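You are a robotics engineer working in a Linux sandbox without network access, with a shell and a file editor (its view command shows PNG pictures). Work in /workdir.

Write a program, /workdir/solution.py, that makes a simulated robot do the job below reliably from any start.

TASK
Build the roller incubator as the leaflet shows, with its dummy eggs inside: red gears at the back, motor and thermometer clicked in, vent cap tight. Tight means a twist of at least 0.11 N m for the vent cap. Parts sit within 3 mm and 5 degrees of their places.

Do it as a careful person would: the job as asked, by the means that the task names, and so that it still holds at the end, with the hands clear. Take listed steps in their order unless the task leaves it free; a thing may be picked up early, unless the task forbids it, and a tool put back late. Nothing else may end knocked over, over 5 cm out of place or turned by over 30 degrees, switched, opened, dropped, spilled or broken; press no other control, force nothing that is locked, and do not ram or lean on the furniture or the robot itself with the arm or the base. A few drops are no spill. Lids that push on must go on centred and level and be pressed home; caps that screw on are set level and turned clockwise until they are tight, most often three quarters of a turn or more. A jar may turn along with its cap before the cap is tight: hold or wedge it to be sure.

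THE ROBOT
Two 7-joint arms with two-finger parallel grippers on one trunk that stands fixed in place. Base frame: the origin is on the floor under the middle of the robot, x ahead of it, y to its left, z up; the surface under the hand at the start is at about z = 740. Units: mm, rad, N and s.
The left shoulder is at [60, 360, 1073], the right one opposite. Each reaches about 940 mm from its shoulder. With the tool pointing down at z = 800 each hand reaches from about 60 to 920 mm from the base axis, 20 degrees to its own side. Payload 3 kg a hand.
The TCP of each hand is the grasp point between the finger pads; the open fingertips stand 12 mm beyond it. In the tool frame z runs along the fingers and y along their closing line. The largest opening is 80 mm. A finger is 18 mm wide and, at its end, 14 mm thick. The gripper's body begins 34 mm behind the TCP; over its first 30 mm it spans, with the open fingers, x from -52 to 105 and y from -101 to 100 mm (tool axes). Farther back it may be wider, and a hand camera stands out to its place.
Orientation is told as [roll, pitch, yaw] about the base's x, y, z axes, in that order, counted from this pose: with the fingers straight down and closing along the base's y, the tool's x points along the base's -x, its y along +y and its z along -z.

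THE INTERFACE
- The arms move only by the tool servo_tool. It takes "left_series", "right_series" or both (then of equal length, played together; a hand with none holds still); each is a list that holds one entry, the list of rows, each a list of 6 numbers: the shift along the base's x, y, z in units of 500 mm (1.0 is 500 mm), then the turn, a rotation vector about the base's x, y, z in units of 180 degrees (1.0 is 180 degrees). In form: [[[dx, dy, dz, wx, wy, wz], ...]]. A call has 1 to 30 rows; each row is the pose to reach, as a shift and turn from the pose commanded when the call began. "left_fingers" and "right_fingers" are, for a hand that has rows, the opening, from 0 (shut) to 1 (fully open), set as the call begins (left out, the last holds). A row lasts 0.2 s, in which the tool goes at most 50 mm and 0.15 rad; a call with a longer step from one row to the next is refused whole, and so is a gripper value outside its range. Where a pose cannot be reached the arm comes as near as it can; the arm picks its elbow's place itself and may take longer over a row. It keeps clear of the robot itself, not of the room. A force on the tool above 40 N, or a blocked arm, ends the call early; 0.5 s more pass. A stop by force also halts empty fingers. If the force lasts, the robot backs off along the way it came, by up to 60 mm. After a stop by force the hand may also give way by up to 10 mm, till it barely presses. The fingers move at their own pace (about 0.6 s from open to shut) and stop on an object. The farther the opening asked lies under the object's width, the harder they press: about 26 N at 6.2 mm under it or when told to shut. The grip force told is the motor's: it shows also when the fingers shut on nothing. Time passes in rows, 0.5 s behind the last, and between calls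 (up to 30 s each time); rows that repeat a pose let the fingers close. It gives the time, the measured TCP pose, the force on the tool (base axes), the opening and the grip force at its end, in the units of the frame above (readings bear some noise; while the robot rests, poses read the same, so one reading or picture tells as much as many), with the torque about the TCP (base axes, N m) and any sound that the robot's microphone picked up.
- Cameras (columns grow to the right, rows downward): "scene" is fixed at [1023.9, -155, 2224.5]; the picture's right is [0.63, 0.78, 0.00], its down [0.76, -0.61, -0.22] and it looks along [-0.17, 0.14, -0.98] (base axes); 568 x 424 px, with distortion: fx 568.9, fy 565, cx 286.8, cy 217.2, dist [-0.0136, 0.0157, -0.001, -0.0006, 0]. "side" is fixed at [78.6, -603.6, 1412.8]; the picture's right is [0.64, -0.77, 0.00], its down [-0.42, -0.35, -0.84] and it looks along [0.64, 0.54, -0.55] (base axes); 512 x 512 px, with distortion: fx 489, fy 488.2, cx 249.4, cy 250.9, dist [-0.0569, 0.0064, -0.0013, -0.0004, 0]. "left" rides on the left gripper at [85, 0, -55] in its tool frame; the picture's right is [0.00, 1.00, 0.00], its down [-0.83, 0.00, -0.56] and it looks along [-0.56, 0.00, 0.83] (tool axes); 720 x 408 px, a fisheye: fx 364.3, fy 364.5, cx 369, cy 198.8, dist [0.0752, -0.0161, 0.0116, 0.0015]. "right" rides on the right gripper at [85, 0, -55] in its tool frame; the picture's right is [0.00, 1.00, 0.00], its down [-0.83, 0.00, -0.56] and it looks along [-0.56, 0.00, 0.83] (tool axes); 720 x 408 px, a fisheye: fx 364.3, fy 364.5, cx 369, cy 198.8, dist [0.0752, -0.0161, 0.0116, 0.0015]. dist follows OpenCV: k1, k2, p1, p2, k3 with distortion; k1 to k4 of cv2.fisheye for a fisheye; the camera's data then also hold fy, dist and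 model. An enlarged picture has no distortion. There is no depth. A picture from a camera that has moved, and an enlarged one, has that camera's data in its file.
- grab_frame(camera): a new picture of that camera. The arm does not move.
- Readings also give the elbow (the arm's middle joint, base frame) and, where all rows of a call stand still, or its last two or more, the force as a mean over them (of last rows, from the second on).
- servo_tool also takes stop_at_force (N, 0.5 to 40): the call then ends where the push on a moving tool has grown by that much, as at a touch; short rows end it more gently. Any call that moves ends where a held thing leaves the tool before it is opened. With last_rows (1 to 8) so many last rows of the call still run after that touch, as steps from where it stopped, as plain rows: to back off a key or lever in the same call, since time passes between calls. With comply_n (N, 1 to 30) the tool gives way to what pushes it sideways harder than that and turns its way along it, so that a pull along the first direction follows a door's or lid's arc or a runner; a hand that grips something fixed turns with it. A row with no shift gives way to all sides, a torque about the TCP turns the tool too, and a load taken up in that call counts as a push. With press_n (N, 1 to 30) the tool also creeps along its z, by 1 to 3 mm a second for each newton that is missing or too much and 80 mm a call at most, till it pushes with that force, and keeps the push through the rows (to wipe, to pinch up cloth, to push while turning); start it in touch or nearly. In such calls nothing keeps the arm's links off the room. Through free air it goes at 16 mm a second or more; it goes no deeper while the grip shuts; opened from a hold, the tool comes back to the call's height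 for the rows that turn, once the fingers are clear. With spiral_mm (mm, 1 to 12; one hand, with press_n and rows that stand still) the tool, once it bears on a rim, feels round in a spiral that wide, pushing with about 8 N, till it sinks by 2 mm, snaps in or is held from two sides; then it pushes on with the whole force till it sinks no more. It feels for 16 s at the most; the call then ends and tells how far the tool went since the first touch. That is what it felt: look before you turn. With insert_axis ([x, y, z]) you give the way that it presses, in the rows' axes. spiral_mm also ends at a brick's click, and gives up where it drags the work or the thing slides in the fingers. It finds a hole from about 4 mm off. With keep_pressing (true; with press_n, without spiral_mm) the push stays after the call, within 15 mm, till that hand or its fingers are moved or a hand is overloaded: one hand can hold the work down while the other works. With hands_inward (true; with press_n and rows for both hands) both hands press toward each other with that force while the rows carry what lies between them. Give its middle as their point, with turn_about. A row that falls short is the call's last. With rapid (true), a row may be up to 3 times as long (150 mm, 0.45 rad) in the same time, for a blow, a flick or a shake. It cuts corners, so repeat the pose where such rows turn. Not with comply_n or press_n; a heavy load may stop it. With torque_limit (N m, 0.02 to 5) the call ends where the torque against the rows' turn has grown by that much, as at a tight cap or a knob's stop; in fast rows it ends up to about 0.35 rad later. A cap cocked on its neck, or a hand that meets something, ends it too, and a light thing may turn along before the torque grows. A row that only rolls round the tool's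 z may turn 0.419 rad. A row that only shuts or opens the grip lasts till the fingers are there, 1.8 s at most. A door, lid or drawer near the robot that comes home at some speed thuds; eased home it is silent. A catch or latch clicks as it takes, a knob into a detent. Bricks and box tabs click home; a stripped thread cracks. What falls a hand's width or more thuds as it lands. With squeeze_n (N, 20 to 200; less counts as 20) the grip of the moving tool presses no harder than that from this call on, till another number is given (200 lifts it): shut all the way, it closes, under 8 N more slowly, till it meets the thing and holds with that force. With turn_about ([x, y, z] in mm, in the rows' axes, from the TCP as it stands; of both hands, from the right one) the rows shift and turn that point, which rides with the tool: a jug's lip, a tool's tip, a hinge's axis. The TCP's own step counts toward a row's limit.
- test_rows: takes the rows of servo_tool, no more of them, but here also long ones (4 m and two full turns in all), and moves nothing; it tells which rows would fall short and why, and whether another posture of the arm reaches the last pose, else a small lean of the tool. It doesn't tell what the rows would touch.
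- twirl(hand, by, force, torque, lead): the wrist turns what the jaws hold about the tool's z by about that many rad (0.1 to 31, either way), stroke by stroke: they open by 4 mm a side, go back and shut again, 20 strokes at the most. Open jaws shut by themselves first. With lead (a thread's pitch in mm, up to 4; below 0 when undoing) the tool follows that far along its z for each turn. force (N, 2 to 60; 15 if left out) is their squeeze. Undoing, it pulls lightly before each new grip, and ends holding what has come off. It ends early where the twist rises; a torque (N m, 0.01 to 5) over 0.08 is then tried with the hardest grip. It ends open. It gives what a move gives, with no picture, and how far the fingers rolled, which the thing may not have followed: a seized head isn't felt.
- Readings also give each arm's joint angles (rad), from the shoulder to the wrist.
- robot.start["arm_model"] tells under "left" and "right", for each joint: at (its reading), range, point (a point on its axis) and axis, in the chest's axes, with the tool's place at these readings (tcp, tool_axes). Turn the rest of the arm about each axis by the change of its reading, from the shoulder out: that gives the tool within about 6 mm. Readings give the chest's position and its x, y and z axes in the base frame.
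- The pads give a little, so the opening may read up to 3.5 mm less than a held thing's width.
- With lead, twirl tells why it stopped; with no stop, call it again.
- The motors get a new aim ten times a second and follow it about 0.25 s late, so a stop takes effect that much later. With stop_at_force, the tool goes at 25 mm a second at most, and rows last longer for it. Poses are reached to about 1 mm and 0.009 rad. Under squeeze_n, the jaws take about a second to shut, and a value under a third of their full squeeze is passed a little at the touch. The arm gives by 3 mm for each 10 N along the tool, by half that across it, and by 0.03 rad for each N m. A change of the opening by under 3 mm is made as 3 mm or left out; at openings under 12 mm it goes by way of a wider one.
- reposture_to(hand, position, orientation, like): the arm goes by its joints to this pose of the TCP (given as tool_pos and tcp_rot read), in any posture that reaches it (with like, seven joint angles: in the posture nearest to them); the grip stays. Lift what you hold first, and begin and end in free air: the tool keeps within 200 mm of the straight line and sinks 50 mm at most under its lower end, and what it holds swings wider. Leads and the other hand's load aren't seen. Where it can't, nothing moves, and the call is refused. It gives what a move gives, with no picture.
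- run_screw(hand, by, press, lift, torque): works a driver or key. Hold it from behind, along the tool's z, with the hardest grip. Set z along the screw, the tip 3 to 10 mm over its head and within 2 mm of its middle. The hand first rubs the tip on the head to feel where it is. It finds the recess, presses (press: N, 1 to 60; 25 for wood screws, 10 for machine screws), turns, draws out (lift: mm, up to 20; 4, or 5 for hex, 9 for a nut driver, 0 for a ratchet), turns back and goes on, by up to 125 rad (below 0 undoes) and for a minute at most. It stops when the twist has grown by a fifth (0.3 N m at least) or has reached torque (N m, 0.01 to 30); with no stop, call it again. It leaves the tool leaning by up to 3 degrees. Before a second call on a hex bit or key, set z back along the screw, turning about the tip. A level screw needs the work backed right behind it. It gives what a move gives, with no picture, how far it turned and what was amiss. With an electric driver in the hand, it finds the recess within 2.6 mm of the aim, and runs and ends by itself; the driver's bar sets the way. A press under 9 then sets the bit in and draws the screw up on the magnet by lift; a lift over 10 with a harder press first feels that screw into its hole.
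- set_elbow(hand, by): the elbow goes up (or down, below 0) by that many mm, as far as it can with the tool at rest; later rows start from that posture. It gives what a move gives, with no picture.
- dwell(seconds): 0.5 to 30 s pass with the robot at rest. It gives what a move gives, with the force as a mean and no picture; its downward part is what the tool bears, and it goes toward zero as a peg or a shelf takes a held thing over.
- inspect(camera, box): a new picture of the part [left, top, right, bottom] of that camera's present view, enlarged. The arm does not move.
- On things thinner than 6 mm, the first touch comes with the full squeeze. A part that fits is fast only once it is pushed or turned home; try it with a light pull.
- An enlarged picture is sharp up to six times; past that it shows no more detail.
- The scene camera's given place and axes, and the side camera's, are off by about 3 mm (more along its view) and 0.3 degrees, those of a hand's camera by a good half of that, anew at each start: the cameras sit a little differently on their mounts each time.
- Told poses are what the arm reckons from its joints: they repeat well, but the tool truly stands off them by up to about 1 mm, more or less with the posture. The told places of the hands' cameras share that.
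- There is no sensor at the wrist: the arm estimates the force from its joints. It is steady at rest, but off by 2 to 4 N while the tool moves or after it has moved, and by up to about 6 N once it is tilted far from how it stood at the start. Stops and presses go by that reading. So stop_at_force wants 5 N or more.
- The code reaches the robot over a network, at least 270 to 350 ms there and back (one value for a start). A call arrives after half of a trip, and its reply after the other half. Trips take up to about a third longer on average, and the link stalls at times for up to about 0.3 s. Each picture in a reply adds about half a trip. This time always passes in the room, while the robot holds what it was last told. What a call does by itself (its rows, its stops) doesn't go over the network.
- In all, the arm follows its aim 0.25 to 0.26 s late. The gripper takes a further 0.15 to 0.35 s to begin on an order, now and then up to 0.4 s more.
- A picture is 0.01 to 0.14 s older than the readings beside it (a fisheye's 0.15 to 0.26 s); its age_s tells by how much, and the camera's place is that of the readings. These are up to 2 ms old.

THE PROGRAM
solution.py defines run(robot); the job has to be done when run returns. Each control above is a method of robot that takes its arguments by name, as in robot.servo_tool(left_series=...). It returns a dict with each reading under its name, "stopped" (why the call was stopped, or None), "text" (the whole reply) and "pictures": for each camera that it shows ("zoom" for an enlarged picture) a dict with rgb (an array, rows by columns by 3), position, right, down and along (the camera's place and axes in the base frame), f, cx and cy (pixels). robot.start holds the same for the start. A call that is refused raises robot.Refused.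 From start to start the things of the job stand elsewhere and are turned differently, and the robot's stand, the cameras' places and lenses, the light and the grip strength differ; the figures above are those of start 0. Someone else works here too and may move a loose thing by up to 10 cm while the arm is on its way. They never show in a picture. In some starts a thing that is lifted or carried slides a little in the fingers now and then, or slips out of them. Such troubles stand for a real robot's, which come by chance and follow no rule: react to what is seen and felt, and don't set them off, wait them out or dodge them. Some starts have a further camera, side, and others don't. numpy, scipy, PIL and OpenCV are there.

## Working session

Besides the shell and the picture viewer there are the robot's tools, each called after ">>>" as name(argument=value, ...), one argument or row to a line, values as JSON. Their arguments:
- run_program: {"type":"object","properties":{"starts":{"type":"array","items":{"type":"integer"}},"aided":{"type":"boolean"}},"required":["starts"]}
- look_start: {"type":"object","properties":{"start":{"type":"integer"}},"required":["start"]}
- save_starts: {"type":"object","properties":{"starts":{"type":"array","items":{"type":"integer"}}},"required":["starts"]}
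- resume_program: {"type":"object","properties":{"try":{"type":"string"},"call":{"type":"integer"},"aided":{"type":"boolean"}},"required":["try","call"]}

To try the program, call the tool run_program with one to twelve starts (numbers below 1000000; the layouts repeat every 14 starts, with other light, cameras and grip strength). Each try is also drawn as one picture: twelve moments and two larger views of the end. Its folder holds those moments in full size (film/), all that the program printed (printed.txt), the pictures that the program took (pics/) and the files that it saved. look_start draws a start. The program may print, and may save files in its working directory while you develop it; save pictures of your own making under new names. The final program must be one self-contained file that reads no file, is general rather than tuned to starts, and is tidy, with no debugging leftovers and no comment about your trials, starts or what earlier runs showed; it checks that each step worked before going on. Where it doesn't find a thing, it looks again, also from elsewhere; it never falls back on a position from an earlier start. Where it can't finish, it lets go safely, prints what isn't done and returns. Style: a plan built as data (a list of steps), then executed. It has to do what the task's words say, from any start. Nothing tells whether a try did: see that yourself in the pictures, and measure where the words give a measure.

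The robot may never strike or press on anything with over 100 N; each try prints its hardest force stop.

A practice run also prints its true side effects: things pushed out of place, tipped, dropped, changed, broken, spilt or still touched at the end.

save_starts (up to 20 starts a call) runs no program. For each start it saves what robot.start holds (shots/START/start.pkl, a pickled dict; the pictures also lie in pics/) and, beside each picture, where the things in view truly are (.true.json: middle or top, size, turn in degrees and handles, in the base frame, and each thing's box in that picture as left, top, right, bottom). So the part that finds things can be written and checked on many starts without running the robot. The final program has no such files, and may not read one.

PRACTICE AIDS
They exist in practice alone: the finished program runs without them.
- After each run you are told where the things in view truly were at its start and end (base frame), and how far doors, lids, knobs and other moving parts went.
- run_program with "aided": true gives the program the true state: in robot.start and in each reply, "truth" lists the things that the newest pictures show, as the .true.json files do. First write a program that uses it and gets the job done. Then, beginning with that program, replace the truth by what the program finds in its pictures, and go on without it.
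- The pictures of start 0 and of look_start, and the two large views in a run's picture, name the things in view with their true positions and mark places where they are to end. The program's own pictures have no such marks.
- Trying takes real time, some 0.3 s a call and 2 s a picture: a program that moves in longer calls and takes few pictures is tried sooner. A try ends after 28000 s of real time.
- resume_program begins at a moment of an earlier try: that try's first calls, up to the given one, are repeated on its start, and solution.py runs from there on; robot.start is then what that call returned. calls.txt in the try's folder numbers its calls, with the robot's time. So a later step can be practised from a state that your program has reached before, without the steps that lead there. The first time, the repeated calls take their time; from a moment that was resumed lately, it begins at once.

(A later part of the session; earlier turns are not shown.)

>>> run_program(
  starts=[0,2,4,6,10,12,3,7,8,9,13,19],
  aided=true,
)

```text
start 0: the program ran to its end; ended at 676 s after 313 calls; force stops 0; side effects: none; picture: runs/015_start0/film.png
truly, at the start (base frame, mm): water pan middle [612.0, 380.0, 750.0], turned -91.0 degrees; wick pot middle [613.0, -357.0, 763.0], turned 40.0 degrees; egg roller middle [825.0, -163.0, 764.0], turned -85.0 degrees; egg roller middle [828.0, -207.0, 764.0], turned -85.0 degrees; egg roller middle [832.0, -252.0, 764.0], turned -85.0 degrees; egg roller middle [835.0, -294.0, 764.0], turned -85.0 degrees; keeper bar middle [618.0, 40.0, 746.0], turned -81.0 degrees; keeper bar middle [621.0, -165.0, 746.0], turned -98.0 degrees; dummy egg middle [692.0, -206.0, 765.0], turned -87.0 degrees;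 dummy egg middle [695.0, -266.0, 765.0], turned -87.0 degrees; dummy egg middle [699.0, -326.0, 765.0], turned -87.0 degrees; incubator cover middle [859.0, 351.0, 797.0], turned -86.0 degrees; turning motor middle [884.0, -411.0, 757.0], turned -173.0 degrees; vent cap middle [654.0, 238.0, 747.0], turned -164.0 degrees; stem thermometer middle [711.0, 378.0, 762.0], turned 144.0 degrees; thermometer stand middle [685.0, 358.0, 756.0], turned -99.0 degrees
truly, at the end (base frame, mm): water pan middle [754.0, 71.0, 790.0], turned -90.0 degrees; wick pot middle [718.0, -47.0, 803.0], turned 37.0 degrees; egg roller middle [764.0, 93.0, 818.0], turned -90.0 degrees; egg roller middle [763.0, 4.0, 818.0], turned -90.0 degrees; egg roller middle [764.0, 138.0, 818.0], turned 90.0 degrees; egg roller middle [764.0, 50.0, 818.0], turned -90.0 degrees; keeper bar middle [695.0, 71.0, 831.0], turned 90.0 degrees; keeper bar middle [831.0, 70.0, 831.0], turned -90.0 degrees; dummy egg middle [735.0, 115.0, 839.0], turned 90.0 degrees; dummy egg middle [733.0, 27.0, 839.0], turned -91.0 degrees; dummy egg middle [789.0, 71.0, 840.0], turned 87.0 degrees; incubator cover middle [763.0, 44.0, 837.0], turned -90.0 degrees; turning motor middle [808.0, -47.0, 804.0], turned -90.0 degrees; vent cap middle [654.0, 238.0, 747.0], turned -164.0 degrees; stem thermometer middle [711.0, 378.0, 762.0], turned 144.0 degrees; roller holder middle [830.0, -229.0, 753.0], turned -86.0 degrees

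FAILED 13 313 Trouble('there is no way to bring the stem thermometer')

start 2: the program ran to its end; ended at 930 s after 388 calls; force stops 0; side effects: none; picture: runs/015_start2/film.png
truly, at the start (base frame, mm): water pan middle [661.0, 509.0, 750.0], turned -172.0 degrees; wick pot middle [557.0, -79.0, 763.0], turned 43.0 degrees; egg roller middle [833.0, -155.0, 764.0], turned -77.0 degrees; egg roller middle [843.0, -198.0, 764.0], turned -77.0 degrees; egg roller middle [854.0, -242.0, 764.0], turned -77.0 degrees; egg roller middle [864.0, -284.0, 764.0], turned -77.0 degrees; keeper bar middle [620.0, 149.0, 746.0], turned -102.0 degrees; keeper bar middle [624.0, -34.0, 746.0], turned -98.0 degrees; dummy egg middle [695.0, -129.0, 765.0], turned -85.0 degrees; dummy egg middle [700.0, -189.0, 765.0], turned -85.0 degrees; dummy egg middle [705.0, -249.0, 765.0], turned -85.0 degrees; incubator cover middle [884.0, 418.0, 797.0], turned -20.0 degrees; turning motor middle [919.0, -384.0, 757.0], turned 150.0 degrees; vent cap middle [765.0, 251.0, 747.0], turned 177.0 degrees; stem thermometer middle [564.0, 337.0, 760.0], turned 168.0 degrees; egg cradle middle [700.0, -189.0, 745.0], turned -85.0 degrees
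truly, at the end (base frame, mm): water pan middle [755.0, 70.0, 790.0], turned 90.0 degrees; wick pot middle [719.0, -47.0, 803.0], turned 12.0 degrees; egg roller middle [764.0, 92.0, 818.0], turned -90.0 degrees; egg roller middle [764.0, 4.0, 818.0], turned -90.0 degrees; egg roller middle [763.0, 138.0, 818.0], turned 90.0 degrees; egg roller middle [762.0, 50.0, 818.0], turned -90.0 degrees; keeper bar middle [831.0, 71.0, 831.0], turned -90.0 degrees; keeper bar middle [695.0, 71.0, 831.0], turned -90.0 degrees; dummy egg middle [734.0, 27.0, 839.0], turned -90.0 degrees; dummy egg middle [788.0, 71.0, 840.0], turned -91.0 degrees; dummy egg middle [732.0, 115.0, 839.0], turned -91.0 degrees; incubator cover middle [763.0, 45.0, 837.0], turned -90.0 degrees; turning motor middle [808.0, -47.0, 804.0], turned -90.0 degrees; vent cap middle [762.0, 137.0, 878.0], turned -117.0 degrees; stem thermometer middle [763.0, -47.0, 871.0], turned -64.0 degrees; thermometer stand middle [683.0, 322.0, 756.0], turned -90.0 degrees

ALL DONE 388 930 1119

start 4: the program ran to its end; ended at 982 s after 416 calls; force stops 0; side effects: none; picture: runs/015_start4/film.png
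truly, at the start (base frame, mm): water pan middle [646.0, 497.0, 750.0], turned 54.0 degrees; wick pot middle [579.0, -205.0, 763.0], turned 64.0 degrees; egg roller middle [843.0, -163.0, 764.0], turned -86.0 degrees; egg roller middle [846.0, -207.0, 764.0], turned -86.0 degrees; egg roller middle [849.0, -252.0, 764.0], turned -86.0 degrees; egg roller middle [852.0, -295.0, 764.0], turned -86.0 degrees; keeper bar middle [652.0, 80.0, 746.0], turned 91.0 degrees; keeper bar middle [602.0, 53.0, 746.0], turned -95.0 degrees; dummy egg middle [659.0, -201.0, 765.0], turned -74.0 degrees; dummy egg middle [676.0, -259.0, 765.0], turned -74.0 degrees; dummy egg middle [692.0, -316.0, 765.0], turned -74.0 degrees; incubator cover middle [827.0, 371.0, 797.0], turned -95.0 degrees; turning motor middle [770.0, -447.0, 757.0], turned -136.0 degrees; vent cap middle [629.0, 220.0, 747.0], turned 161.0 degrees; stem thermometer middle [673.0, 362.0, 760.0], turned -110.0 degrees; egg cradle middle [676.0, -259.0, 745.0], turned -74.0 degrees
truly, at the end (base frame, mm): water pan middle [755.0, 72.0, 790.0], turned -90.0 degrees; wick pot middle [718.0, -46.0, 803.0], turned 46.0 degrees; egg roller middle [764.0, 93.0, 818.0], turned -90.0 degrees; egg roller middle [763.0, 4.0, 818.0], turned -90.0 degrees; egg roller middle [764.0, 138.0, 818.0], turned 90.0 degrees; egg roller middle [764.0, 50.0, 818.0], turned -90.0 degrees; keeper bar middle [695.0, 71.0, 831.0], turned -90.0 degrees; keeper bar middle [831.0, 71.0, 831.0], turned 90.0 degrees; dummy egg middle [734.0, 115.0, 839.0], turned 91.0 degrees; dummy egg middle [733.0, 27.0, 839.0], turned -91.0 degrees; dummy egg middle [788.0, 71.0, 840.0], turned 90.0 degrees; incubator cover middle [763.0, 45.0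, 837.0], turned -90.0 degrees; turning motor middle [808.0, -47.0, 804.0], turned -89.0 degrees; vent cap middle [762.0, 137.0, 878.0], turned 165.0 degrees; stem thermometer middle [763.0, -47.0, 870.0], turned 34.0 degrees; thermometer stand middle [683.0, 322.0, 756.0], turned -90.0 degrees

ALL DONE 416 982 1123

start 6: the program ran to its end; ended at 629 s after 243 calls; force stops 0; side effects: none; picture: runs/015_start6/film.png
truly, at the start (base frame, mm): water pan middle [629.0, 450.0, 750.0], turned -11.0 degrees; wick pot middle [680.0, -405.0, 763.0], turned -42.0 degrees; egg roller middle [837.0, -185.0, 764.0], turned -94.0 degrees; egg roller middle [834.0, -228.0, 764.0], turned -94.0 degrees; egg roller middle [831.0, -274.0, 764.0], turned -94.0 degrees; egg roller middle [828.0, -316.0, 764.0], turned -94.0 degrees; keeper bar middle [893.0, 177.0, 746.0], turned -59.0 degrees; keeper bar middle [620.0, -231.0, 746.0], turned 75.0 degrees; dummy egg middle [698.0, -205.0, 765.0], turned -92.0 degrees; dummy egg middle [696.0, -265.0, 765.0], turned -92.0 degrees; dummy egg middle [693.0, -325.0, 765.0], turned -92.0 degrees; incubator cover middle [933.0, 382.0, 797.0], turned -177.0 degrees; turning motor middle [771.0, -426.0, 757.0], turned 151.0 degrees; vent cap middle [678.0, 214.0, 747.0], turned 169.0 degrees; stem thermometer middle [722.0, 339.0, 760.0], turned -152.0 degrees; thermometer stand middle [683.0, 322.0, 756.0], turned -90.0 degrees
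truly, at the end (base frame, mm): water pan middle [754.0, 71.0, 790.0], turned -90.0 degrees; wick pot middle [718.0, -47.0, 803.0], turned -45.0 degrees; egg roller middle [764.0, 49.0, 818.0], turned -90.0 degrees; egg roller middle [763.0, 5.0, 818.0], turned -90.0 degrees; egg roller middle [763.0, 137.0, 818.0], turned 90.0 degrees; egg roller middle [763.0, 93.0, 818.0], turned -90.0 degrees; keeper bar middle [893.0, 177.0, 746.0], turned -59.0 degrees; keeper bar middle [831.0, 71.0, 831.0], turned 91.0 degrees; dummy egg middle [698.0, -205.0, 765.0], turned -92.0 degrees; dummy egg middle [696.0, -265.0, 765.0], turned -92.0 degrees; dummy egg middle [693.0, -325.0, 765.0], turned -92.0 degrees; incubator cover middle [1021.0, 336.0, 797.0], turned -173.0 degrees; turning motor middle [808.0, -47.0, 804.0], turned -90.0 degrees; vent cap middle [678.0, 214.0, 747.0], turned 169.0 degrees; stem thermometer middle [722.0, 339.0, 760.0], turned -152.0 degrees; thermometer stand middle [683.0, 322.0, 756.0], turned -90.0 degrees
Trying again, as the fingers met something on their way to the incubator cover.
FAILED 8 243 Trouble('there is no way to bring the keeper bar')

start 10: the program ran to its end; ended at 938 s after 403 calls; force stops 0; side effects: none; picture: runs/015_start10/film.png
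truly, at the start (base frame, mm): water pan middle [646.0, 499.0, 750.0], turned 138.0 degrees; wick pot middle [723.0, -485.0, 763.0], turned -45.0 degrees; egg roller middle [859.0, -155.0, 764.0], turned -103.0 degrees; egg roller middle [849.0, -198.0, 764.0], turned -103.0 degrees; egg roller middle [839.0, -242.0, 764.0], turned -103.0 degrees; egg roller middle [829.0, -284.0, 764.0], turned -103.0 degrees; keeper bar middle [617.0, 157.0, 746.0], turned -104.0 degrees; keeper bar middle [636.0, -66.0, 746.0], turned 126.0 degrees; dummy egg middle [667.0, -184.0, 765.0], turned -85.0 degrees; dummy egg middle [673.0, -244.0, 765.0], turned -85.0 degrees; dummy egg middle [679.0, -303.0, 765.0], turned -85.0 degrees; incubator cover middle [835.0, 379.0, 797.0], turned -82.0 degrees; turning motor middle [854.0, -387.0, 757.0], turned 132.0 degrees; vent cap middle [605.0, 277.0, 747.0], turned -122.0 degrees; stem thermometer middle [580.0, 356.0, 760.0], turned 171.0 degrees; egg cradle middle [673.0, -244.0, 745.0], turned -85.0 degrees
truly, at the end (base frame, mm): water pan middle [755.0, 71.0, 790.0], turned 90.0 degrees; wick pot middle [719.0, -47.0, 803.0], turned -32.0 degrees; egg roller middle [764.0, 138.0, 818.0], turned -90.0 degrees; egg roller middle [763.0, 4.0, 818.0], turned -90.0 degrees; egg roller middle [762.0, 92.0, 818.0], turned 90.0 degrees; egg roller middle [764.0, 50.0, 818.0], turned -90.0 degrees; keeper bar middle [830.0, 71.0, 831.0], turned -90.0 degrees; keeper bar middle [696.0, 71.0, 831.0], turned -90.0 degrees; dummy egg middle [733.0, 27.0, 839.0], turned -91.0 degrees; dummy egg middle [788.0, 71.0, 840.0], turned 90.0 degrees; dummy egg middle [732.0, 115.0, 839.0], turned 89.0 degrees; incubator cover middle [763.0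, 45.0, 837.0], turned -90.0 degrees; turning motor middle [808.0, -47.0, 804.0], turned -90.0 degrees; vent cap middle [764.0, 137.0, 878.0], turned -121.0 degrees; stem thermometer middle [762.0, -47.0, 871.0], turned -132.0 degrees; thermometer stand middle [683.0, 322.0, 756.0], turned -90.0 degrees

ALL DONE 403 937 1059

start 12: the program ran to its end; ended at 1026 s after 425 calls; force stops 0; side effects: none; picture: runs/015_start12/film.png
truly, at the start (base frame, mm): water pan middle [672.0, 513.0, 750.0], turned 38.0 degrees; wick pot middle [708.0, -460.0, 763.0], turned 63.0 degrees; egg roller middle [839.0, -169.0, 764.0], turned -83.0 degrees; egg roller middle [844.0, -212.0, 764.0], turned -83.0 degrees; egg roller middle [850.0, -257.0, 764.0], turned -83.0 degrees; egg roller middle [855.0, -300.0, 764.0], turned -83.0 degrees; keeper bar middle [614.0, 82.0, 746.0], turned -98.0 degrees; keeper bar middle [642.0, -105.0, 746.0], turned 89.0 degrees; dummy egg middle [712.0, -189.0, 765.0], turned -90.0 degrees; dummy egg middle [712.0, -249.0, 765.0], turned -90.0 degrees; dummy egg middle [712.0, -309.0, 765.0], turned -90.0 degrees; incubator cover middle [860.0, 375.0, 797.0], turned -91.0 degrees; turning motor middle [825.0, -509.0, 757.0], turned -152.0 degrees; vent cap middle [657.0, 204.0, 747.0], turned -70.0 degrees; stem thermometer middle [613.0, 419.0, 760.0], turned 78.0 degrees; thermometer stand middle [683.0, 322.0, 756.0], turned -90.0 degrees
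truly, at the end (base frame, mm): water pan middle [756.0, 72.0, 790.0], turned -90.0 degrees; wick pot middle [718.0, -46.0, 803.0], turned 76.0 degrees; egg roller middle [764.0, 50.0, 818.0], turned -90.0 degrees; egg roller middle [764.0, 4.0, 818.0], turned -90.0 degrees; egg roller middle [763.0, 138.0, 818.0], turned 90.0 degrees; egg roller middle [764.0, 93.0, 818.0], turned -90.0 degrees; keeper bar middle [831.0, 71.0, 831.0], turned -90.0 degrees; keeper bar middle [695.0, 72.0, 831.0], turned 90.0 degrees; dummy egg middle [734.0, 115.0, 839.0], turned -90.0 degrees; dummy egg middle [733.0, 27.0, 839.0], turned -90.0 degrees; dummy egg middle [787.0, 72.0, 840.0], turned 88.0 degrees; incubator cover middle [763.0, 46.0, 837.0], turned -90.0 degrees; turning motor middle [808.0, -47.0, 804.0], turned -90.0 degrees; vent cap middle [762.0, 138.0, 878.0], turned -166.0 degrees; stem thermometer middle [763.0, -46.0, 871.0], turned 113.0 degrees; thermometer stand middle [683.0, 322.0, 756.0], turned -90.0 degrees
Trying again, as the left arm was stopped: stopped in row 4 (left hand): the held thing left the tool; the com
ALL DONE 425 1026 1205

start 3: the program ran to its end; ended at 928 s after 407 calls; force stops 0; side effects: none; picture: runs/015_start3/film.png
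truly, at the start (base frame, mm): water pan middle [737.0, 455.0, 750.0], turned -175.0 degrees; wick pot middle [755.0, -357.0, 763.0], turned -107.0 degrees; egg roller middle [832.0, -129.0, 764.0], turned -93.0 degrees; egg roller middle [830.0, -173.0, 764.0], turned -93.0 degrees; egg roller middle [828.0, -218.0, 764.0], turned -93.0 degrees; egg roller middle [827.0, -261.0, 764.0], turned -93.0 degrees; keeper bar middle [615.0, 186.0, 746.0], turned 92.0 degrees; keeper bar middle [620.0, -215.0, 746.0], turned -97.0 degrees; dummy egg middle [696.0, -134.0, 765.0], turned -87.0 degrees; dummy egg middle [700.0, -194.0, 765.0], turned -87.0 degrees; dummy egg middle [703.0, -254.0, 765.0], turned -87.0 degrees; incubator cover middle [950.0, 484.0, 797.0], turned 178.0 degrees; turning motor middle [943.0, -373.0, 757.0], turned 43.0 degrees; vent cap middle [751.0, 319.0, 747.0], turned -22.0 degrees; stem thermometer middle [626.0, 335.0, 760.0], turned -88.0 degrees; thermometer stand middle [683.0, 372.0, 756.0], turned -90.0 degrees
truly, at the end (base frame, mm): water pan middle [756.0, 121.0, 790.0], turned 90.0 degrees; wick pot middle [719.0, 4.0, 803.0], turned -110.0 degrees; egg roller middle [764.0, 100.0, 818.0], turned -90.0 degrees; egg roller middle [764.0, 54.0, 818.0], turned -90.0 degrees; egg roller middle [764.0, 188.0, 818.0], turned 90.0 degrees; egg roller middle [764.0, 143.0, 818.0], turned -90.0 degrees; keeper bar middle [831.0, 120.0, 831.0], turned 90.0 degrees; keeper bar middle [696.0, 121.0, 831.0], turned -90.0 degrees; dummy egg middle [789.0, 121.0, 840.0], turned -89.0 degrees; dummy egg middle [732.0, 165.0, 839.0], turned -91.0 degrees; dummy egg middle [733.0, 77.0, 839.0], turned -91.0 degrees; incubator cover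 middle [763.0, 96.0, 837.0], turned -90.0 degrees; turning motor middle [808.0, 3.0, 804.0], turned -90.0 degrees; vent cap middle [763.0, 188.0, 878.0], turned 21.0 degrees; stem thermometer middle [762.0, 4.0, 871.0], turned 26.0 degrees; thermometer stand middle [683.0, 372.0, 756.0], turned -90.0 degrees

ALL DONE 407 928 1093

start 7: the program ran to its end; ended at 992 s after 401 calls; force stops 0; side effects: none; picture: runs/015_start7/film.png
truly, at the start (base frame, mm): water pan middle [695.0, 492.0, 750.0], turned -59.0 degrees; wick pot middle [645.0, -301.0, 763.0], turned -157.0 degrees; egg roller middle [847.0, -139.0, 764.0], turned -95.0 degrees; egg roller middle [843.0, -183.0, 764.0], turned -95.0 degrees; egg roller middle [839.0, -228.0, 764.0], turned -95.0 degrees; egg roller middle [835.0, -271.0, 764.0], turned -95.0 degrees; keeper bar middle [597.0, 371.0, 746.0], turned -91.0 degrees; keeper bar middle [607.0, -148.0, 746.0], turned -111.0 degrees; dummy egg middle [701.0, -99.0, 765.0], turned -94.0 degrees; dummy egg middle [697.0, -159.0, 765.0], turned -94.0 degrees; dummy egg middle [692.0, -218.0, 765.0], turned -94.0 degrees; incubator cover middle [930.0, 507.0, 797.0], turned 22.0 degrees; turning motor middle [662.0, -382.0, 757.0], turned -135.0 degrees; vent cap middle [614.0, 128.0, 747.0], turned 20.0 degrees; stem thermometer middle [766.0, 348.0, 760.0], turned 89.0 degrees; egg cradle middle [697.0, -159.0, 745.0], turned -94.0 degrees
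truly, at the end (base frame, mm): water pan middle [754.0, 121.0, 790.0], turned -90.0 degrees; wick pot middle [718.0, 3.0, 803.0], turned -160.0 degrees; egg roller middle [764.0, 100.0, 818.0], turned -90.0 degrees; egg roller middle [764.0, 54.0, 818.0], turned -90.0 degrees; egg roller middle [763.0, 188.0, 818.0], turned 90.0 degrees; egg roller middle [762.0, 143.0, 818.0], turned -90.0 degrees; keeper bar middle [831.0, 121.0, 831.0], turned -90.0 degrees; keeper bar middle [695.0, 121.0, 831.0], turned -90.0 degrees; dummy egg middle [733.0, 77.0, 839.0], turned -91.0 degrees; dummy egg middle [788.0, 121.0, 840.0], turned -90.0 degrees; dummy egg middle [734.0, 165.0, 839.0], turned 90.0 degrees; incubator cover middle [763.0, 94.0, 837.0], turned -90.0 degrees; turning motor middle [808.0, 3.0, 804.0], turned -91.0 degrees; vent cap middle [763.0, 186.0, 878.0], turned 22.0 degrees; stem thermometer middle [763.0, 2.0, 870.0], turned 154.0 degrees; thermometer stand middle [683.0, 372.0, 756.0], turned -90.0 degrees
Trying again, as the stem thermometer does not sit right.
ALL DONE 401 992 1174

start 8: the program ran to its end; ended at 1093 s after 459 calls; force stops 0; side effects: none; picture: runs/015_start8/film.png
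truly, at the start (base frame, mm): water pan middle [709.0, 533.0, 750.0], turned 180.0 degrees; wick pot middle [733.0, -329.0, 763.0], turned 43.0 degrees; egg roller middle [849.0, -89.0, 764.0], turned -99.0 degrees; egg roller middle [843.0, -133.0, 764.0], turned -99.0 degrees; egg roller middle [836.0, -178.0, 764.0], turned -99.0 degrees; egg roller middle [830.0, -220.0, 764.0], turned -99.0 degrees; keeper bar middle [596.0, 195.0, 746.0], turned -83.0 degrees; keeper bar middle [637.0, 82.0, 746.0], turned 91.0 degrees; dummy egg middle [663.0, -91.0, 765.0], turned -87.0 degrees; dummy egg middle [667.0, -151.0, 765.0], turned -87.0 degrees; dummy egg middle [670.0, -211.0, 765.0], turned -87.0 degrees; incubator cover middle [915.0, 536.0, 797.0], turned -1.0 degrees; turning motor middle [860.0, -358.0, 757.0], turned 132.0 degrees; vent cap middle [740.0, 331.0, 747.0], turned -55.0 degrees; stem thermometer middle [635.0, 373.0, 760.0], turned -40.0 degrees; thermometer stand middle [683.0, 422.0, 756.0], turned -90.0 degrees
truly, at the end (base frame, mm): water pan middle [756.0, 171.0, 790.0], turned 90.0 degrees; wick pot middle [718.0, 53.0, 803.0], turned 101.0 degrees; egg roller middle [764.0, 238.0, 818.0], turned -90.0 degrees; egg roller middle [763.0, 105.0, 818.0], turned -90.0 degrees; egg roller middle [764.0, 192.0, 818.0], turned 90.0 degrees; egg roller middle [763.0, 150.0, 818.0], turned -90.0 degrees; keeper bar middle [694.0, 171.0, 831.0], turned -90.0 degrees; keeper bar middle [832.0, 171.0, 831.0], turned -90.0 degrees; dummy egg middle [788.0, 171.0, 840.0], turned -91.0 degrees; dummy egg middle [734.0, 215.0, 839.0], turned -90.0 degrees; dummy egg middle [733.0, 127.0, 839.0], turned 88.0 degrees; incubator cover middle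 [763.0, 144.0, 837.0], turned -90.0 degrees; turning motor middle [808.0, 53.0, 804.0], turned -90.0 degrees; vent cap middle [762.0, 236.0, 878.0], turned 22.0 degrees; stem thermometer middle [763.0, 52.0, 871.0], turned -50.0 degrees; thermometer stand middle [683.0, 422.0, 756.0], turned -90.0 degrees

ALL DONE 459 1093 1259

start 9: the program ran to its end; ended at 814 s after 356 calls; force stops 0; side effects: none; picture: runs/015_start9/film.png
truly, at the start (base frame, mm): water pan middle [666.0, 369.0, 750.0], turned 67.0 degrees; wick pot middle [702.0, -491.0, 763.0], turned 100.0 degrees; egg roller middle [834.0, -228.0, 764.0], turned -74.0 degrees; egg roller middle [846.0, -270.0, 764.0], turned -74.0 degrees; egg roller middle [858.0, -314.0, 764.0], turned -74.0 degrees; egg roller middle [869.0, -355.0, 764.0], turned -74.0 degrees; keeper bar middle [588.0, 60.0, 746.0], turned 79.0 degrees; keeper bar middle [646.0, -229.0, 746.0], turned -88.0 degrees; dummy egg middle [703.0, -220.0, 765.0], turned -90.0 degrees; dummy egg middle [703.0, -280.0, 765.0], turned -90.0 degrees; dummy egg middle [703.0, -340.0, 765.0], turned -90.0 degrees; incubator cover middle [836.0, 384.0, 797.0], turned -91.0 degrees; turning motor middle [854.0, -473.0, 757.0], turned 158.0 degrees; vent cap middle [585.0, 238.0, 747.0], turned 72.0 degrees; stem thermometer middle [736.0, 250.0, 760.0], turned -27.0 degrees; thermometer stand middle [682.0, 253.0, 756.0], turned -88.0 degrees
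truly, at the end (base frame, mm): water pan middle [754.0, 22.0, 790.0], turned 90.0 degrees; wick pot middle [719.0, -97.0, 803.0], turned 113.0 degrees; egg roller middle [763.0, 0.0, 818.0], turned -90.0 degrees; egg roller middle [764.0, -46.0, 818.0], turned -90.0 degrees; egg roller middle [764.0, 88.0, 818.0], turned 90.0 degrees; egg roller middle [764.0, 43.0, 818.0], turned -90.0 degrees; keeper bar middle [831.0, 20.0, 831.0], turned 90.0 degrees; keeper bar middle [696.0, 21.0, 831.0], turned -90.0 degrees; dummy egg middle [733.0, -23.0, 839.0], turned -90.0 degrees; dummy egg middle [734.0, 65.0, 839.0], turned -91.0 degrees; dummy egg middle [788.0, 21.0, 840.0], turned -90.0 degrees; incubator cover middle [763.0, -5.0, 837.0], turned -90.0 degrees; turning motor middle [808.0, -97.0, 804.0], turned -91.0 degrees; vent cap middle [764.0, 87.0, 878.0], turned 70.0 degrees; stem thermometer middle [762.0, -97.0, 870.0], turned -33.0 degrees; thermometer stand middle [682.0, 253.0, 756.0], turned -88.0 degrees

ALL DONE 356 814 1014

start 13: the program ran to its end; ended at 1037 s after 427 calls; force stops 0; side effects: none; picture: runs/015_start13/film.png
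truly, at the start (base frame, mm): water pan middle [675.0, 448.0, 750.0], turned -37.0 degrees; wick pot middle [853.0, -461.0, 763.0], turned -30.0 degrees; egg roller middle [831.0, -216.0, 764.0], turned -88.0 degrees; egg roller middle [833.0, -260.0, 764.0], turned -88.0 degrees; egg roller middle [835.0, -306.0, 764.0], turned -88.0 degrees; egg roller middle [836.0, -348.0, 764.0], turned -88.0 degrees; keeper bar middle [642.0, 148.0, 746.0], turned -99.0 degrees; keeper bar middle [600.0, -93.0, 746.0], turned -85.0 degrees; dummy egg middle [679.0, -174.0, 765.0], turned -89.0 degrees; dummy egg middle [680.0, -234.0, 765.0], turned -89.0 degrees; dummy egg middle [681.0, -294.0, 765.0], turned -89.0 degrees; incubator cover middle [895.0, 422.0, 797.0], turned -174.0 degrees; turning motor middle [724.0, -463.0, 757.0], turned -53.0 degrees; vent cap middle [596.0, 259.0, 747.0], turned 15.0 degrees; stem thermometer middle [594.0, 293.0, 760.0], turned -84.0 degrees; egg cradle middle [680.0, -234.0, 745.0], turned -89.0 degrees
truly, at the end (base frame, mm): water pan middle [754.0, 72.0, 790.0], turned -90.0 degrees; wick pot middle [718.0, -47.0, 803.0], turned 40.0 degrees; egg roller middle [764.0, 50.0, 818.0], turned -90.0 degrees; egg roller middle [764.0, 4.0, 818.0], turned -90.0 degrees; egg roller middle [763.0, 138.0, 818.0], turned 90.0 degrees; egg roller middle [764.0, 92.0, 818.0], turned -90.0 degrees; keeper bar middle [695.0, 70.0, 831.0], turned -90.0 degrees; keeper bar middle [830.0, 70.0, 831.0], turned 90.0 degrees; dummy egg middle [733.0, 27.0, 839.0], turned -90.0 degrees; dummy egg middle [733.0, 115.0, 839.0], turned 91.0 degrees; dummy egg middle [788.0, 71.0, 840.0], turned 88.0 degrees; incubator cover middle [764.0,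 45.0, 837.0], turned -90.0 degrees; turning motor middle [808.0, -47.0, 804.0], turned -90.0 degrees; vent cap middle [763.0, 137.0, 878.0], turned 16.0 degrees; stem thermometer middle [764.0, -47.0, 871.0], turned 19.0 degrees; thermometer stand middle [683.0, 322.0, 756.0], turned -90.0 degrees
Trying again, as the turning motor does not sit right.
ALL DONE 427 1036 1200

start 19: the program ran to its end; ended at 914 s after 398 calls; force stops 0; side effects: none; picture: runs/015_start19/film.png
truly, at the start (base frame, mm): water pan middle [762.0, 543.0, 750.0], turned -99.0 degrees; wick pot middle [664.0, -393.0, 763.0], turned 16.0 degrees; egg roller middle [829.0, -166.0, 764.0], turned -84.0 degrees; egg roller middle [833.0, -210.0, 764.0], turned -84.0 degrees; egg roller middle [838.0, -255.0, 764.0], turned -84.0 degrees; egg roller middle [842.0, -297.0, 764.0], turned -84.0 degrees; keeper bar middle [609.0, 222.0, 746.0], turned 91.0 degrees; keeper bar middle [586.0, 30.0, 746.0], turned 114.0 degrees; dummy egg middle [703.0, -170.0, 765.0], turned -90.0 degrees; dummy egg middle [703.0, -230.0, 765.0], turned -90.0 degrees; dummy egg middle [703.0, -290.0, 765.0], turned -90.0 degrees; incubator cover middle [964.0, 448.0, 797.0], turned 138.0 degrees; turning motor middle [781.0, -450.0, 757.0], turned -5.0 degrees; vent cap middle [676.0, 228.0, 747.0], turned 173.0 degrees; stem thermometer middle [786.0, 270.0, 760.0], turned 33.0 degrees; egg cradle middle [703.0, -230.0, 745.0], turned -90.0 degrees
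truly, at the end (base frame, mm): water pan middle [754.0, 72.0, 790.0], turned -90.0 degrees; wick pot middle [719.0, -47.0, 803.0], turned 13.0 degrees; egg roller middle [764.0, 50.0, 818.0], turned -90.0 degrees; egg roller middle [764.0, 4.0, 818.0], turned -90.0 degrees; egg roller middle [764.0, 138.0, 818.0], turned 90.0 degrees; egg roller middle [764.0, 93.0, 818.0], turned -90.0 degrees; keeper bar middle [831.0, 71.0, 831.0], turned 90.0 degrees; keeper bar middle [695.0, 72.0, 831.0], turned -90.0 degrees; dummy egg middle [733.0, 27.0, 839.0], turned -91.0 degrees; dummy egg middle [733.0, 115.0, 839.0], turned -91.0 degrees; dummy egg middle [788.0, 71.0, 840.0], turned 88.0 degrees; incubator cover middle [764.0, 45.0, 837.0], turned -90.0 degrees; turning motor middle [808.0, -47.0, 804.0], turned -90.0 degrees; vent cap middle [764.0, 137.0, 878.0], turned -159.0 degrees; stem thermometer middle [763.0, -47.0, 871.0], turned -100.0 degrees; thermometer stand middle [683.0, 322.0, 756.0], turned -90.0 degrees

ALL DONE 398 914 1073
```

View /workdir/runs/015_start2/film.png

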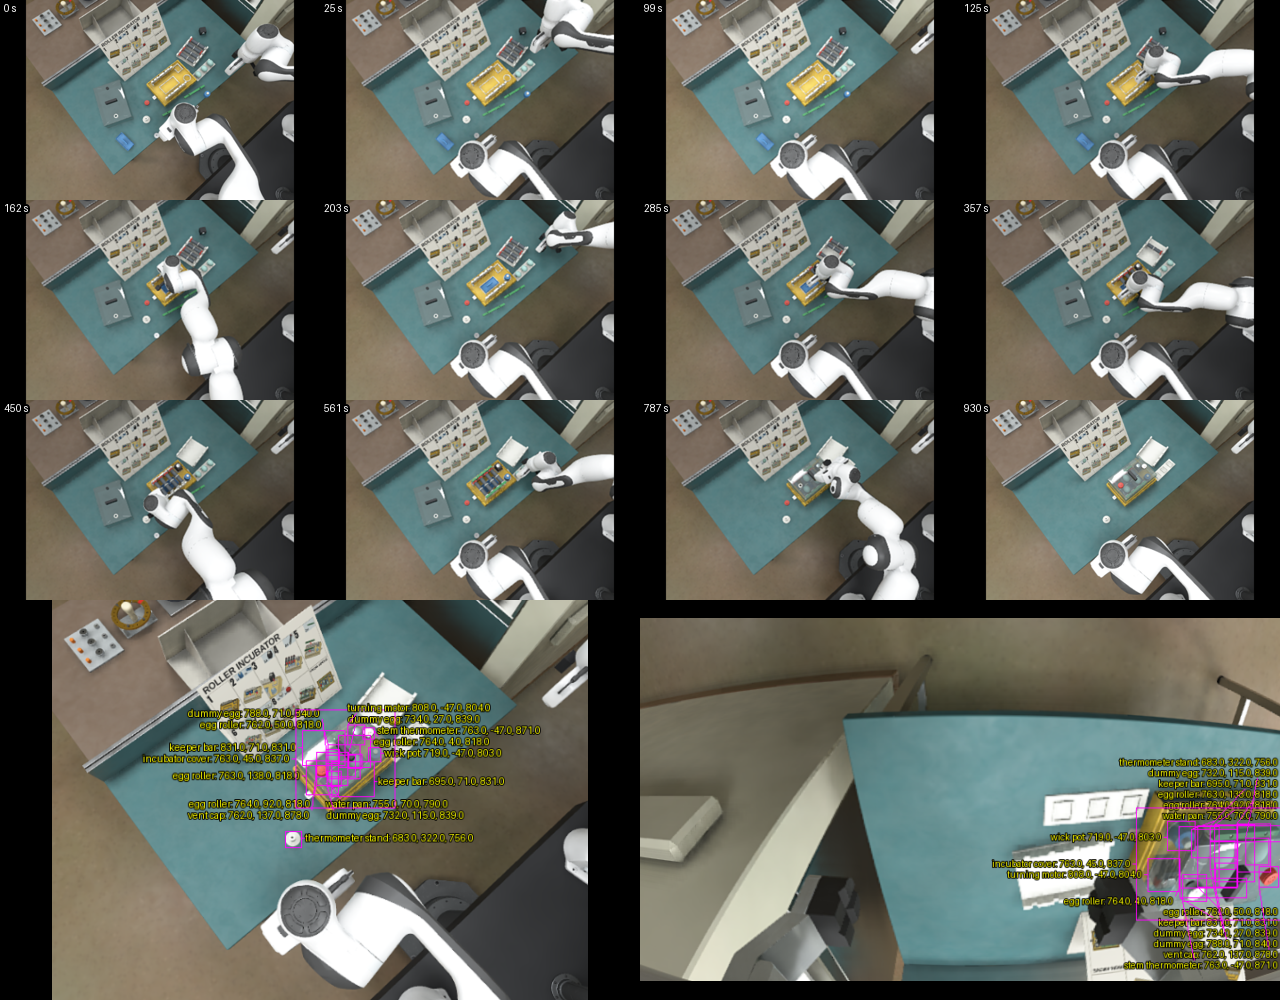

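```bash
cd /workdir && sed -n '/== -2/,/== 0/p;/== 13/,$p' runs/015_start0/log.txt | cut -c1-200; echo; sed -n '/== -1/,/== 0/p;/== 8/,$p' runs/015_start6/log.txt | cut -c1-200
```

```text
== -2 call 0 t=0 real=0
  23 base 0.63 [763.3  45.5 740. ]
  23 incubator cover [(0.82, array([859., 352.])), (0.63, array([859., 352.]))]
  23 roller rack [(0.76, array([ 830., -229.])), (0.57, array([ 826., -184.]))]
  23 egg cradle [(0.74, array([ 696., -266.])), (0.57, array([ 696., -279.]))]
  23 water pan [(0.79, array([612., 380.])), (0.55, array([613., 408.]))]
  23 wick pot [(0.75, array([ 613., -356.])), (0.37, array([ 596., -352.]))]
  23 vent cap [(0.84, array([654., 239.]))]
  23 keeper bar [(0.86, array([ 621., -165.])), (0.85, array([619.,  40.]))]
  23 keeper bar [(0.85, array([619.,  40.])), (0.67, array([613.,  73.]))]
  23 turning motor [(0.82, array([ 907., -408.])), (0.71, array([ 883., -389.]))]
  23 thermometer stand [(0.77, array([685., 358.])), (0.0, array([830., 350.]))]
  23 stem thermometer [(0.64, array([988., 253.])), (0.45, array([1008.,  264.]))]
== -1 call 23 t=62 real=299
  23 early keeper bar DRAG r0 [-40.   0.]
  26   sees keeper bar 0.79 [ 0.  -0.3 -0. ] 0.1
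  29   touch [ 0.8  0.4 -0.3] [-0.1 -2.3  0.7]
  30   slid [-40.   0.   0.] [ 0.1 -0.4  3.3]
  35   sees keeper bar 0.27 [ 3.7 -2.3 -0. ] 0.0
  42 find keeper bar 0.83 [574.6 127.  746. ] [-0. -0.  1.]
  42    TRUE-est [-0.6 -1.   0. ] yaw -81.0 tilt 0
== 0 call 42 t=135 real=399
== 13 call 313 t=675 real=850
Traceback (most recent call last):
  File "solution.py", line 1684, in run
    h.survey() if k == -2 else h.fetch_early(PLAN) if k == -1 else h.fit(PLAN[k])
  File "solution.py", line 1557, in fit
  File "solution.py", line 1557, in fit
    thing, move = self.next_move([t for t in self.of(step.kind) if not t.done], self.goal(step), step.kind is CAP)
  File "solution.py", line 1538, in next_move
  File "solution.py", line 1538, in next_move
    raise Trouble(f"there is no way to bring the {things[0].kind.name}")
<run_path>.Trouble: there is no way to bring the stem thermometer
<run_path>.Trouble: there is no way to bring the stem thermometer


FAILED 13 313 Trouble('there is no way to bring the stem thermometer')
FAILED 13 313 Trouble('there is no way to bring the stem thermometer')

== -1 call 23 t=72 real=327
== 0 call 23 t=72 real=345
== 8 call 191 t=435 real=633
 191 move incubator cover l30>30 w70 [6] via [840. 540.]
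 194   sees incubator cover 0.83 [ 0.3  0.4 -0. ] 0.0
Trying again, as the fingers met something on their way to the incubator cover.
 205   flat [(0.36, array([1006.,  470.,  740.])), (0.33, array([941., 344., 740.]))] askew [(0.47, array([1009.,  433.,  747.])), (0.46, array([979., 336., 750.]))]
 205 find incubator cover 0.41 [1023.1  432.7  789.9] [ 0.3 -0.   0.9]
 215   flat [(0.0, array([931., 169., 740.]))] askew [(0.0, array([931., 169., 740.]))]
 215 find incubator cover 0.0 [931.1 168.7 785. ] [ 0. -0.  1.]
 220   flat [(0.52, array([1044.,  314.,  740.])), (0.47, array([1036.,  304.,  740.]))] askew [(0.67, array([989., 253., 749.])), (0.67, array([993., 254., 749.]))]
 220 find incubator cover 0.61 [1002.7  252.7  791.8] [ 0.3 -0.   1. ]
 220    TRUE-est [14.7 83.4 -6.2] yaw -173.0 tilt 0
 225   flat [(0.45, array([1081.,  279.,  740.])), (0.42, array([1069.,  285.,  740.]))] askew [(0.57, array([973., 277., 778.])), (0.55, array([1021.,  256.,  747.]))]
 225 find incubator cover 0.51 [994.6 281.7 816.9] [0.5 0.1 0.9]
 243 find incubator cover 0.81 [1020.4  336.3  785. ] [-0. -0.  1.]
 243    TRUE-est [ 0.6 -0.3  0. ] yaw -173.0 tilt 0
Traceback (most recent call last):
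  File "solution.py", line 1684, in run
    h.survey() if k == -2 else h.fetch_early(PLAN) if k == -1 else h.fit(PLAN[k])
  File "solution.py", line 1557, in fit
  File "solution.py", line 1557, in fit
    thing, move = self.next_move([t for t in self.of(step.kind) if not t.done], self.goal(step), step.kind is CAP)
  File "solution.py", line 1538, in next_move
  File "solution.py", line 1538, in next_move
    raise Trouble(f"there is no way to bring the {things[0].kind.name}")
<run_path>.Trouble: there is no way to bring the keeper bar
<run_path>.Trouble: there is no way to bring the keeper bar


FAILED 8 243 Trouble('there is no way to bring the keeper bar')
FAILED 8 243 Trouble('there is no way to bring the keeper bar')
```

```bash
cd /workdir && sed -n '/== 13/,/== 14/p' runs/015_start7/log.txt | cut -c1-170 | tail -42; echo; sed -n '/== 2 /,/== 3 /p' runs/015_start13/log.txt | cut -c1-170; echo; grep -B8 -A8 "Trying" runs/015_start12/log.txt | cut -c1-200
```

```text
 300   grip False [ 0.1 -0.3 -0.2] 3.8 5 [-1.3 -1.6 -2.1]
 305    TRUE-est [-0.  -0.8 -0.4] yaw 21.0 tilt 91
 307   set [-0.1  1.2  0.2] [-1.1  0.8 -0.4] 4.2
 312   sees stem thermometer 0.19 [-2.5  0.4  0. ] 14.7
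 318   flat [(0.73, array([666., 511., 756.])), (0.59, array([673., 500., 756.]))] askew [(0.77, array([666., 511., 756.])), (0.62, array([673., 500., 755.]))]
 318 find stem thermometer 0.73 [669.4 505.2 756. ] [ 0.5 -0.8 -0. ]
 318    TRUE-est [0.  0.9 0. ] yaw 29.0 tilt 93
 318 move stem thermometer l-50>40 w32 [5]
 321   sees stem thermometer 0.68 [-0. -0.  0.] 0.5
 325   grip False [-0.2  0.1 -0.2] 30.4 32 [-1.4  0.5 -1.5]
 330   in hand 90 0.76 [0. 0. 0.] 0.0
 330    TRUE-est [0.5 0.4 1. ] yaw 135.0 tilt 3
 330   site 0.74 [-0.1  0.1 -0.1]
 332   set [ 0.2  0.1 14.7] [-3.3  1.2 -4.2] 30.4
      #333 servo_tool: the left tool went since the first touch: [-3.3, 1.6, -11.3]
      #333 servo_tool: heard: snap
      #333 servo_tool stopped: stopped in row 3 (left hand): it sank and bears again, or is held from two sides [array([756.6,   2.9, 885.8]), array([ 480.1, -399.8, 1100
 333   press [-3.2  0.7 -1.4] [-0.6 -1.9 -0.5] [-2.7  1.8 -1.9]
 338   left 0.86 [-3.7  1.1 -0.1] [-0.2 -0.5  0. ]
 338    TRUE-est [-1.8  1.   0. ] yaw 134.0 tilt 2
 346   left 0.79 [-2.4  0.8 -0.7] [-0.2 -0.1  0. ]
 346    TRUE-est [-1.8  1.   0. ] yaw 134.0 tilt 2
Trying again, as the stem thermometer does not sit right.
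 353 find stem thermometer 0.78 [760.6   3.4 885. ] [0. 0. 1.]
 353    TRUE-est [ 1.4 -0.3  0. ] yaw 134.0 tilt 2
 353 move stem thermometer l10>10 w32 [3]
 356   sees stem thermometer 0.83 [ 0.4  0.1 -0. ] 0.0
 360   grip False [ 0.   0.7 -0.1] 30.3 32 [-1.8  1.  -0.5]
 364   in hand 63 0.5 [0. 0. 0.] -8.0
 364    TRUE-est [-0.7  0.5 -0.7] yaw 152.0 tilt 7
 364   site 0.27 [ 0.8 -1.   0. ]
 366   set [-0.6  0.2  5. ] [-2.   1.3 -2.6] 30.4
      #367 servo_tool: the left tool went since the first touch: [-1.5, -0.3, -5.0]
      #367 servo_tool stopped: stopped in row 3 (left hand): it sank and bears again, or is held from two sides [array([762.4,   2.1, 888.6]), array([ 480. , -399.8, 1100
 367   press [-1.7  0.1  0.1] [ 0.8 -1.3  0.3] [-2.2  0.6 -0.6]
      #368 servo_tool: the left tool went since the first touch: [1.2, -0.6, -0.1]
      #368 servo_tool stopped: stopped in row 3 (left hand): it sank and bears again, or is held from two sides [array([763.4,   1.5, 888.6]), array([ 479.9, -399.8, 1100
 368   press [-0.7 -0.5  0.1] [ 0.9 -1.5  0.7] [-2.1  2.   1.9]
 375   push [ 0.2  0.3 -0.4] [-9.4  4.5 21.5]
 380   left 0.76 [-1.  -0.2 -0.1] [ 0.2  0.5 -0.1]
 380    TRUE-est [-0.8 -0.  -1. ] yaw 154.0 tilt 0
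== 14 call 380 t=873 real=1038

== 2 call 60 t=166 real=399
  60 move turning motor r-30>60 w44 [6]
  63   sees turning motor 0.82 [-0.1 -0.2 -0. ] 0.5
  67   grip False [-0.8 -0.1 -0.6] 44.0 44 [ 0.4 -0.2  0. ]
  73   in hand 81 0.64 [-0.5  0.  -1.9] -14.4
  73    TRUE-est [ 1.2  2.1 -2.4] yaw -90.0 tilt 0
  73   site 0.5 [-0.9 -0.4  0.1]
  75   set [ 0.7  0.6 10.5] [0.  1.5 0.8] 44.0
      #76 servo_tool: the right tool went since the first touch: [-0.6, 3.0, -1.5]
  76   felt [-0.6  2.6  9. ] [ 0.4 -1.  -1.8] [1.4 0.2 7.8]
      #77 servo_tool: the right tool went since the first touch: [0.6, 0.2, 0.5]
      #77 servo_tool stopped: stopped in row 3 (right hand): it sank and bears again, or is held from two sides [array([ 479.3,  400.2, 1099.8]), array([807.1, -53. , 815
  77   press [0.3 2.8 9.7] [ 0.2  0.4 -2.3] [-3.8 -0.5  4. ]
      #78 servo_tool: the right tool went since the first touch: [-0.8, -0.1, -0.8]
      #78 servo_tool stopped: stopped in row 3 (right hand): it sank and bears again, or is held from two sides [array([ 479.7,  400.1, 1099.7]), array([806.4, -53. , 814
  78   press [-0.4  2.8  8.9] [ 0.1 -1.6 -1.9] [0.9 2.4 1.4]
  85   push [3.1 5.6 5.5] [-1.6  0.8  4.2]
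  90   left 0.42 [-0.7  3.   0. ] [-0.3 -0.1 -1.3]
  90    TRUE-est [-0.7  3.3  6.1] yaw -92.0 tilt 14
  97   left 0.49 [-0.8  1.6  3.9] [-1.  -0.5 -4.3]
  97    TRUE-est [-0.7  3.3  6.1] yaw -92.0 tilt 14
Trying again, as the turning motor does not sit right.
 105   flat [(0.51, array([807., -41., 780.])), (0.34, array([ 921., -177.,  757.]))] askew [(0.72, array([808., -50., 786.])), (0.61, array([806., -40., 826.]))]
 105 find turning motor 0.66 [807.3 -45.1 806.7] [-0.   0.2  1. ]
 105    TRUE-est [-0.2  0.4  0.4] yaw -92.0 tilt 14
 105 move turning motor r22>35 w44 [5]
 107   sees turning motor 0.78 [-0.4 -0.1 -0. ] 1.0
 111   grip False [ 0.3 -0.4  0.4] 44.0 44 [0.  1.9 0.3]
 115   in hand 76 0.51 [0. 0. 0.] 0.0
 115    TRUE-est [ 0.1 -0.   0.8] yaw -89.0 tilt 1
 115   site 0.43 [-1.  -0.1  0.1]
 117   set [0.8 0.4 7.8] [ 0.8  1.4 -0.4] 44.0
      #118 servo_tool: the right tool went since the first touch: [0.2, -0.2, -1.3]
      #118 servo_tool: heard: snap
      #118 servo_tool stopped: stopped in row 3 (right hand): it sank and bears again, or is held from two sides [array([ 479.7,  400.1, 1099.7]), array([807.7, -58.3, 81
 118   press [ 1.  -0.  -0.9] [ 1.7 -0.6 -0.3] [1.1 3.7 0.9]
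 123   left 0.76 [-0.6 -0.  -0.3] [ 0.4  0.2 -0.2]
 123    TRUE-est [0.3 0.3 0.1] yaw -90.0 tilt 0
== 3 call 123 t=351 real=563

 198   set [0.1 0.4 0.3] [ 1.1 -2.1  3.9] 23.2
 203   left 0.8 [ 0.8  0.  -0. ] [ 0.  -0.2  0.1]
 203    TRUE-est [ 0.3 -0.1  0.1] yaw 90.0 tilt 90
== 7 call 203 t=455 real=661
 203 move keeper bar l-40>-40 w13 [8]
 208   sees keeper bar 0.87 [-0.7 -0.9 -0. ] 0.0
 212   grip False [ 0.2 -1.  -0.1] 12.6 13 [-0.2 -0.6  0.9]
      #214 servo_tool stopped: stopped in row 4 (left hand): the held thing left the tool [array([583.9, 184.7, 781.7]), array([ 480.4, -399.6, 1099.6])]
Trying again, as the left arm was stopped: stopped in row 4 (left hand): the held thing left the tool; the commanded pose is now the measured one.
 225   flat [(0.73, array([578., 143., 740.])), (0.58, array([573., 110., 740.]))] askew [(0.73, array([579., 143., 740.])), (0.71, array([578., 143., 752.]))]
 225 find keeper bar 0.73 [577.7 142.8 746. ] [-0. -0.  1.]
 225    TRUE-est [ 1.3  0.2 -0. ] yaw -97.0 tilt 0
 225 move keeper bar l-40>-40 w13 [8]
 227   sees keeper bar 0.87 [-0.3 -0.8 -0. ] 0.0
 231   grip False [-0.3  0.3 -0.1] 12.6 13 [-0.9 -0.6 -0.3]
 235   in hand 150 0.84 [0. 0. 0.] 0.0
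 235    TRUE-est [0.8 1.2 0.9] yaw -89.0 tilt 0
```

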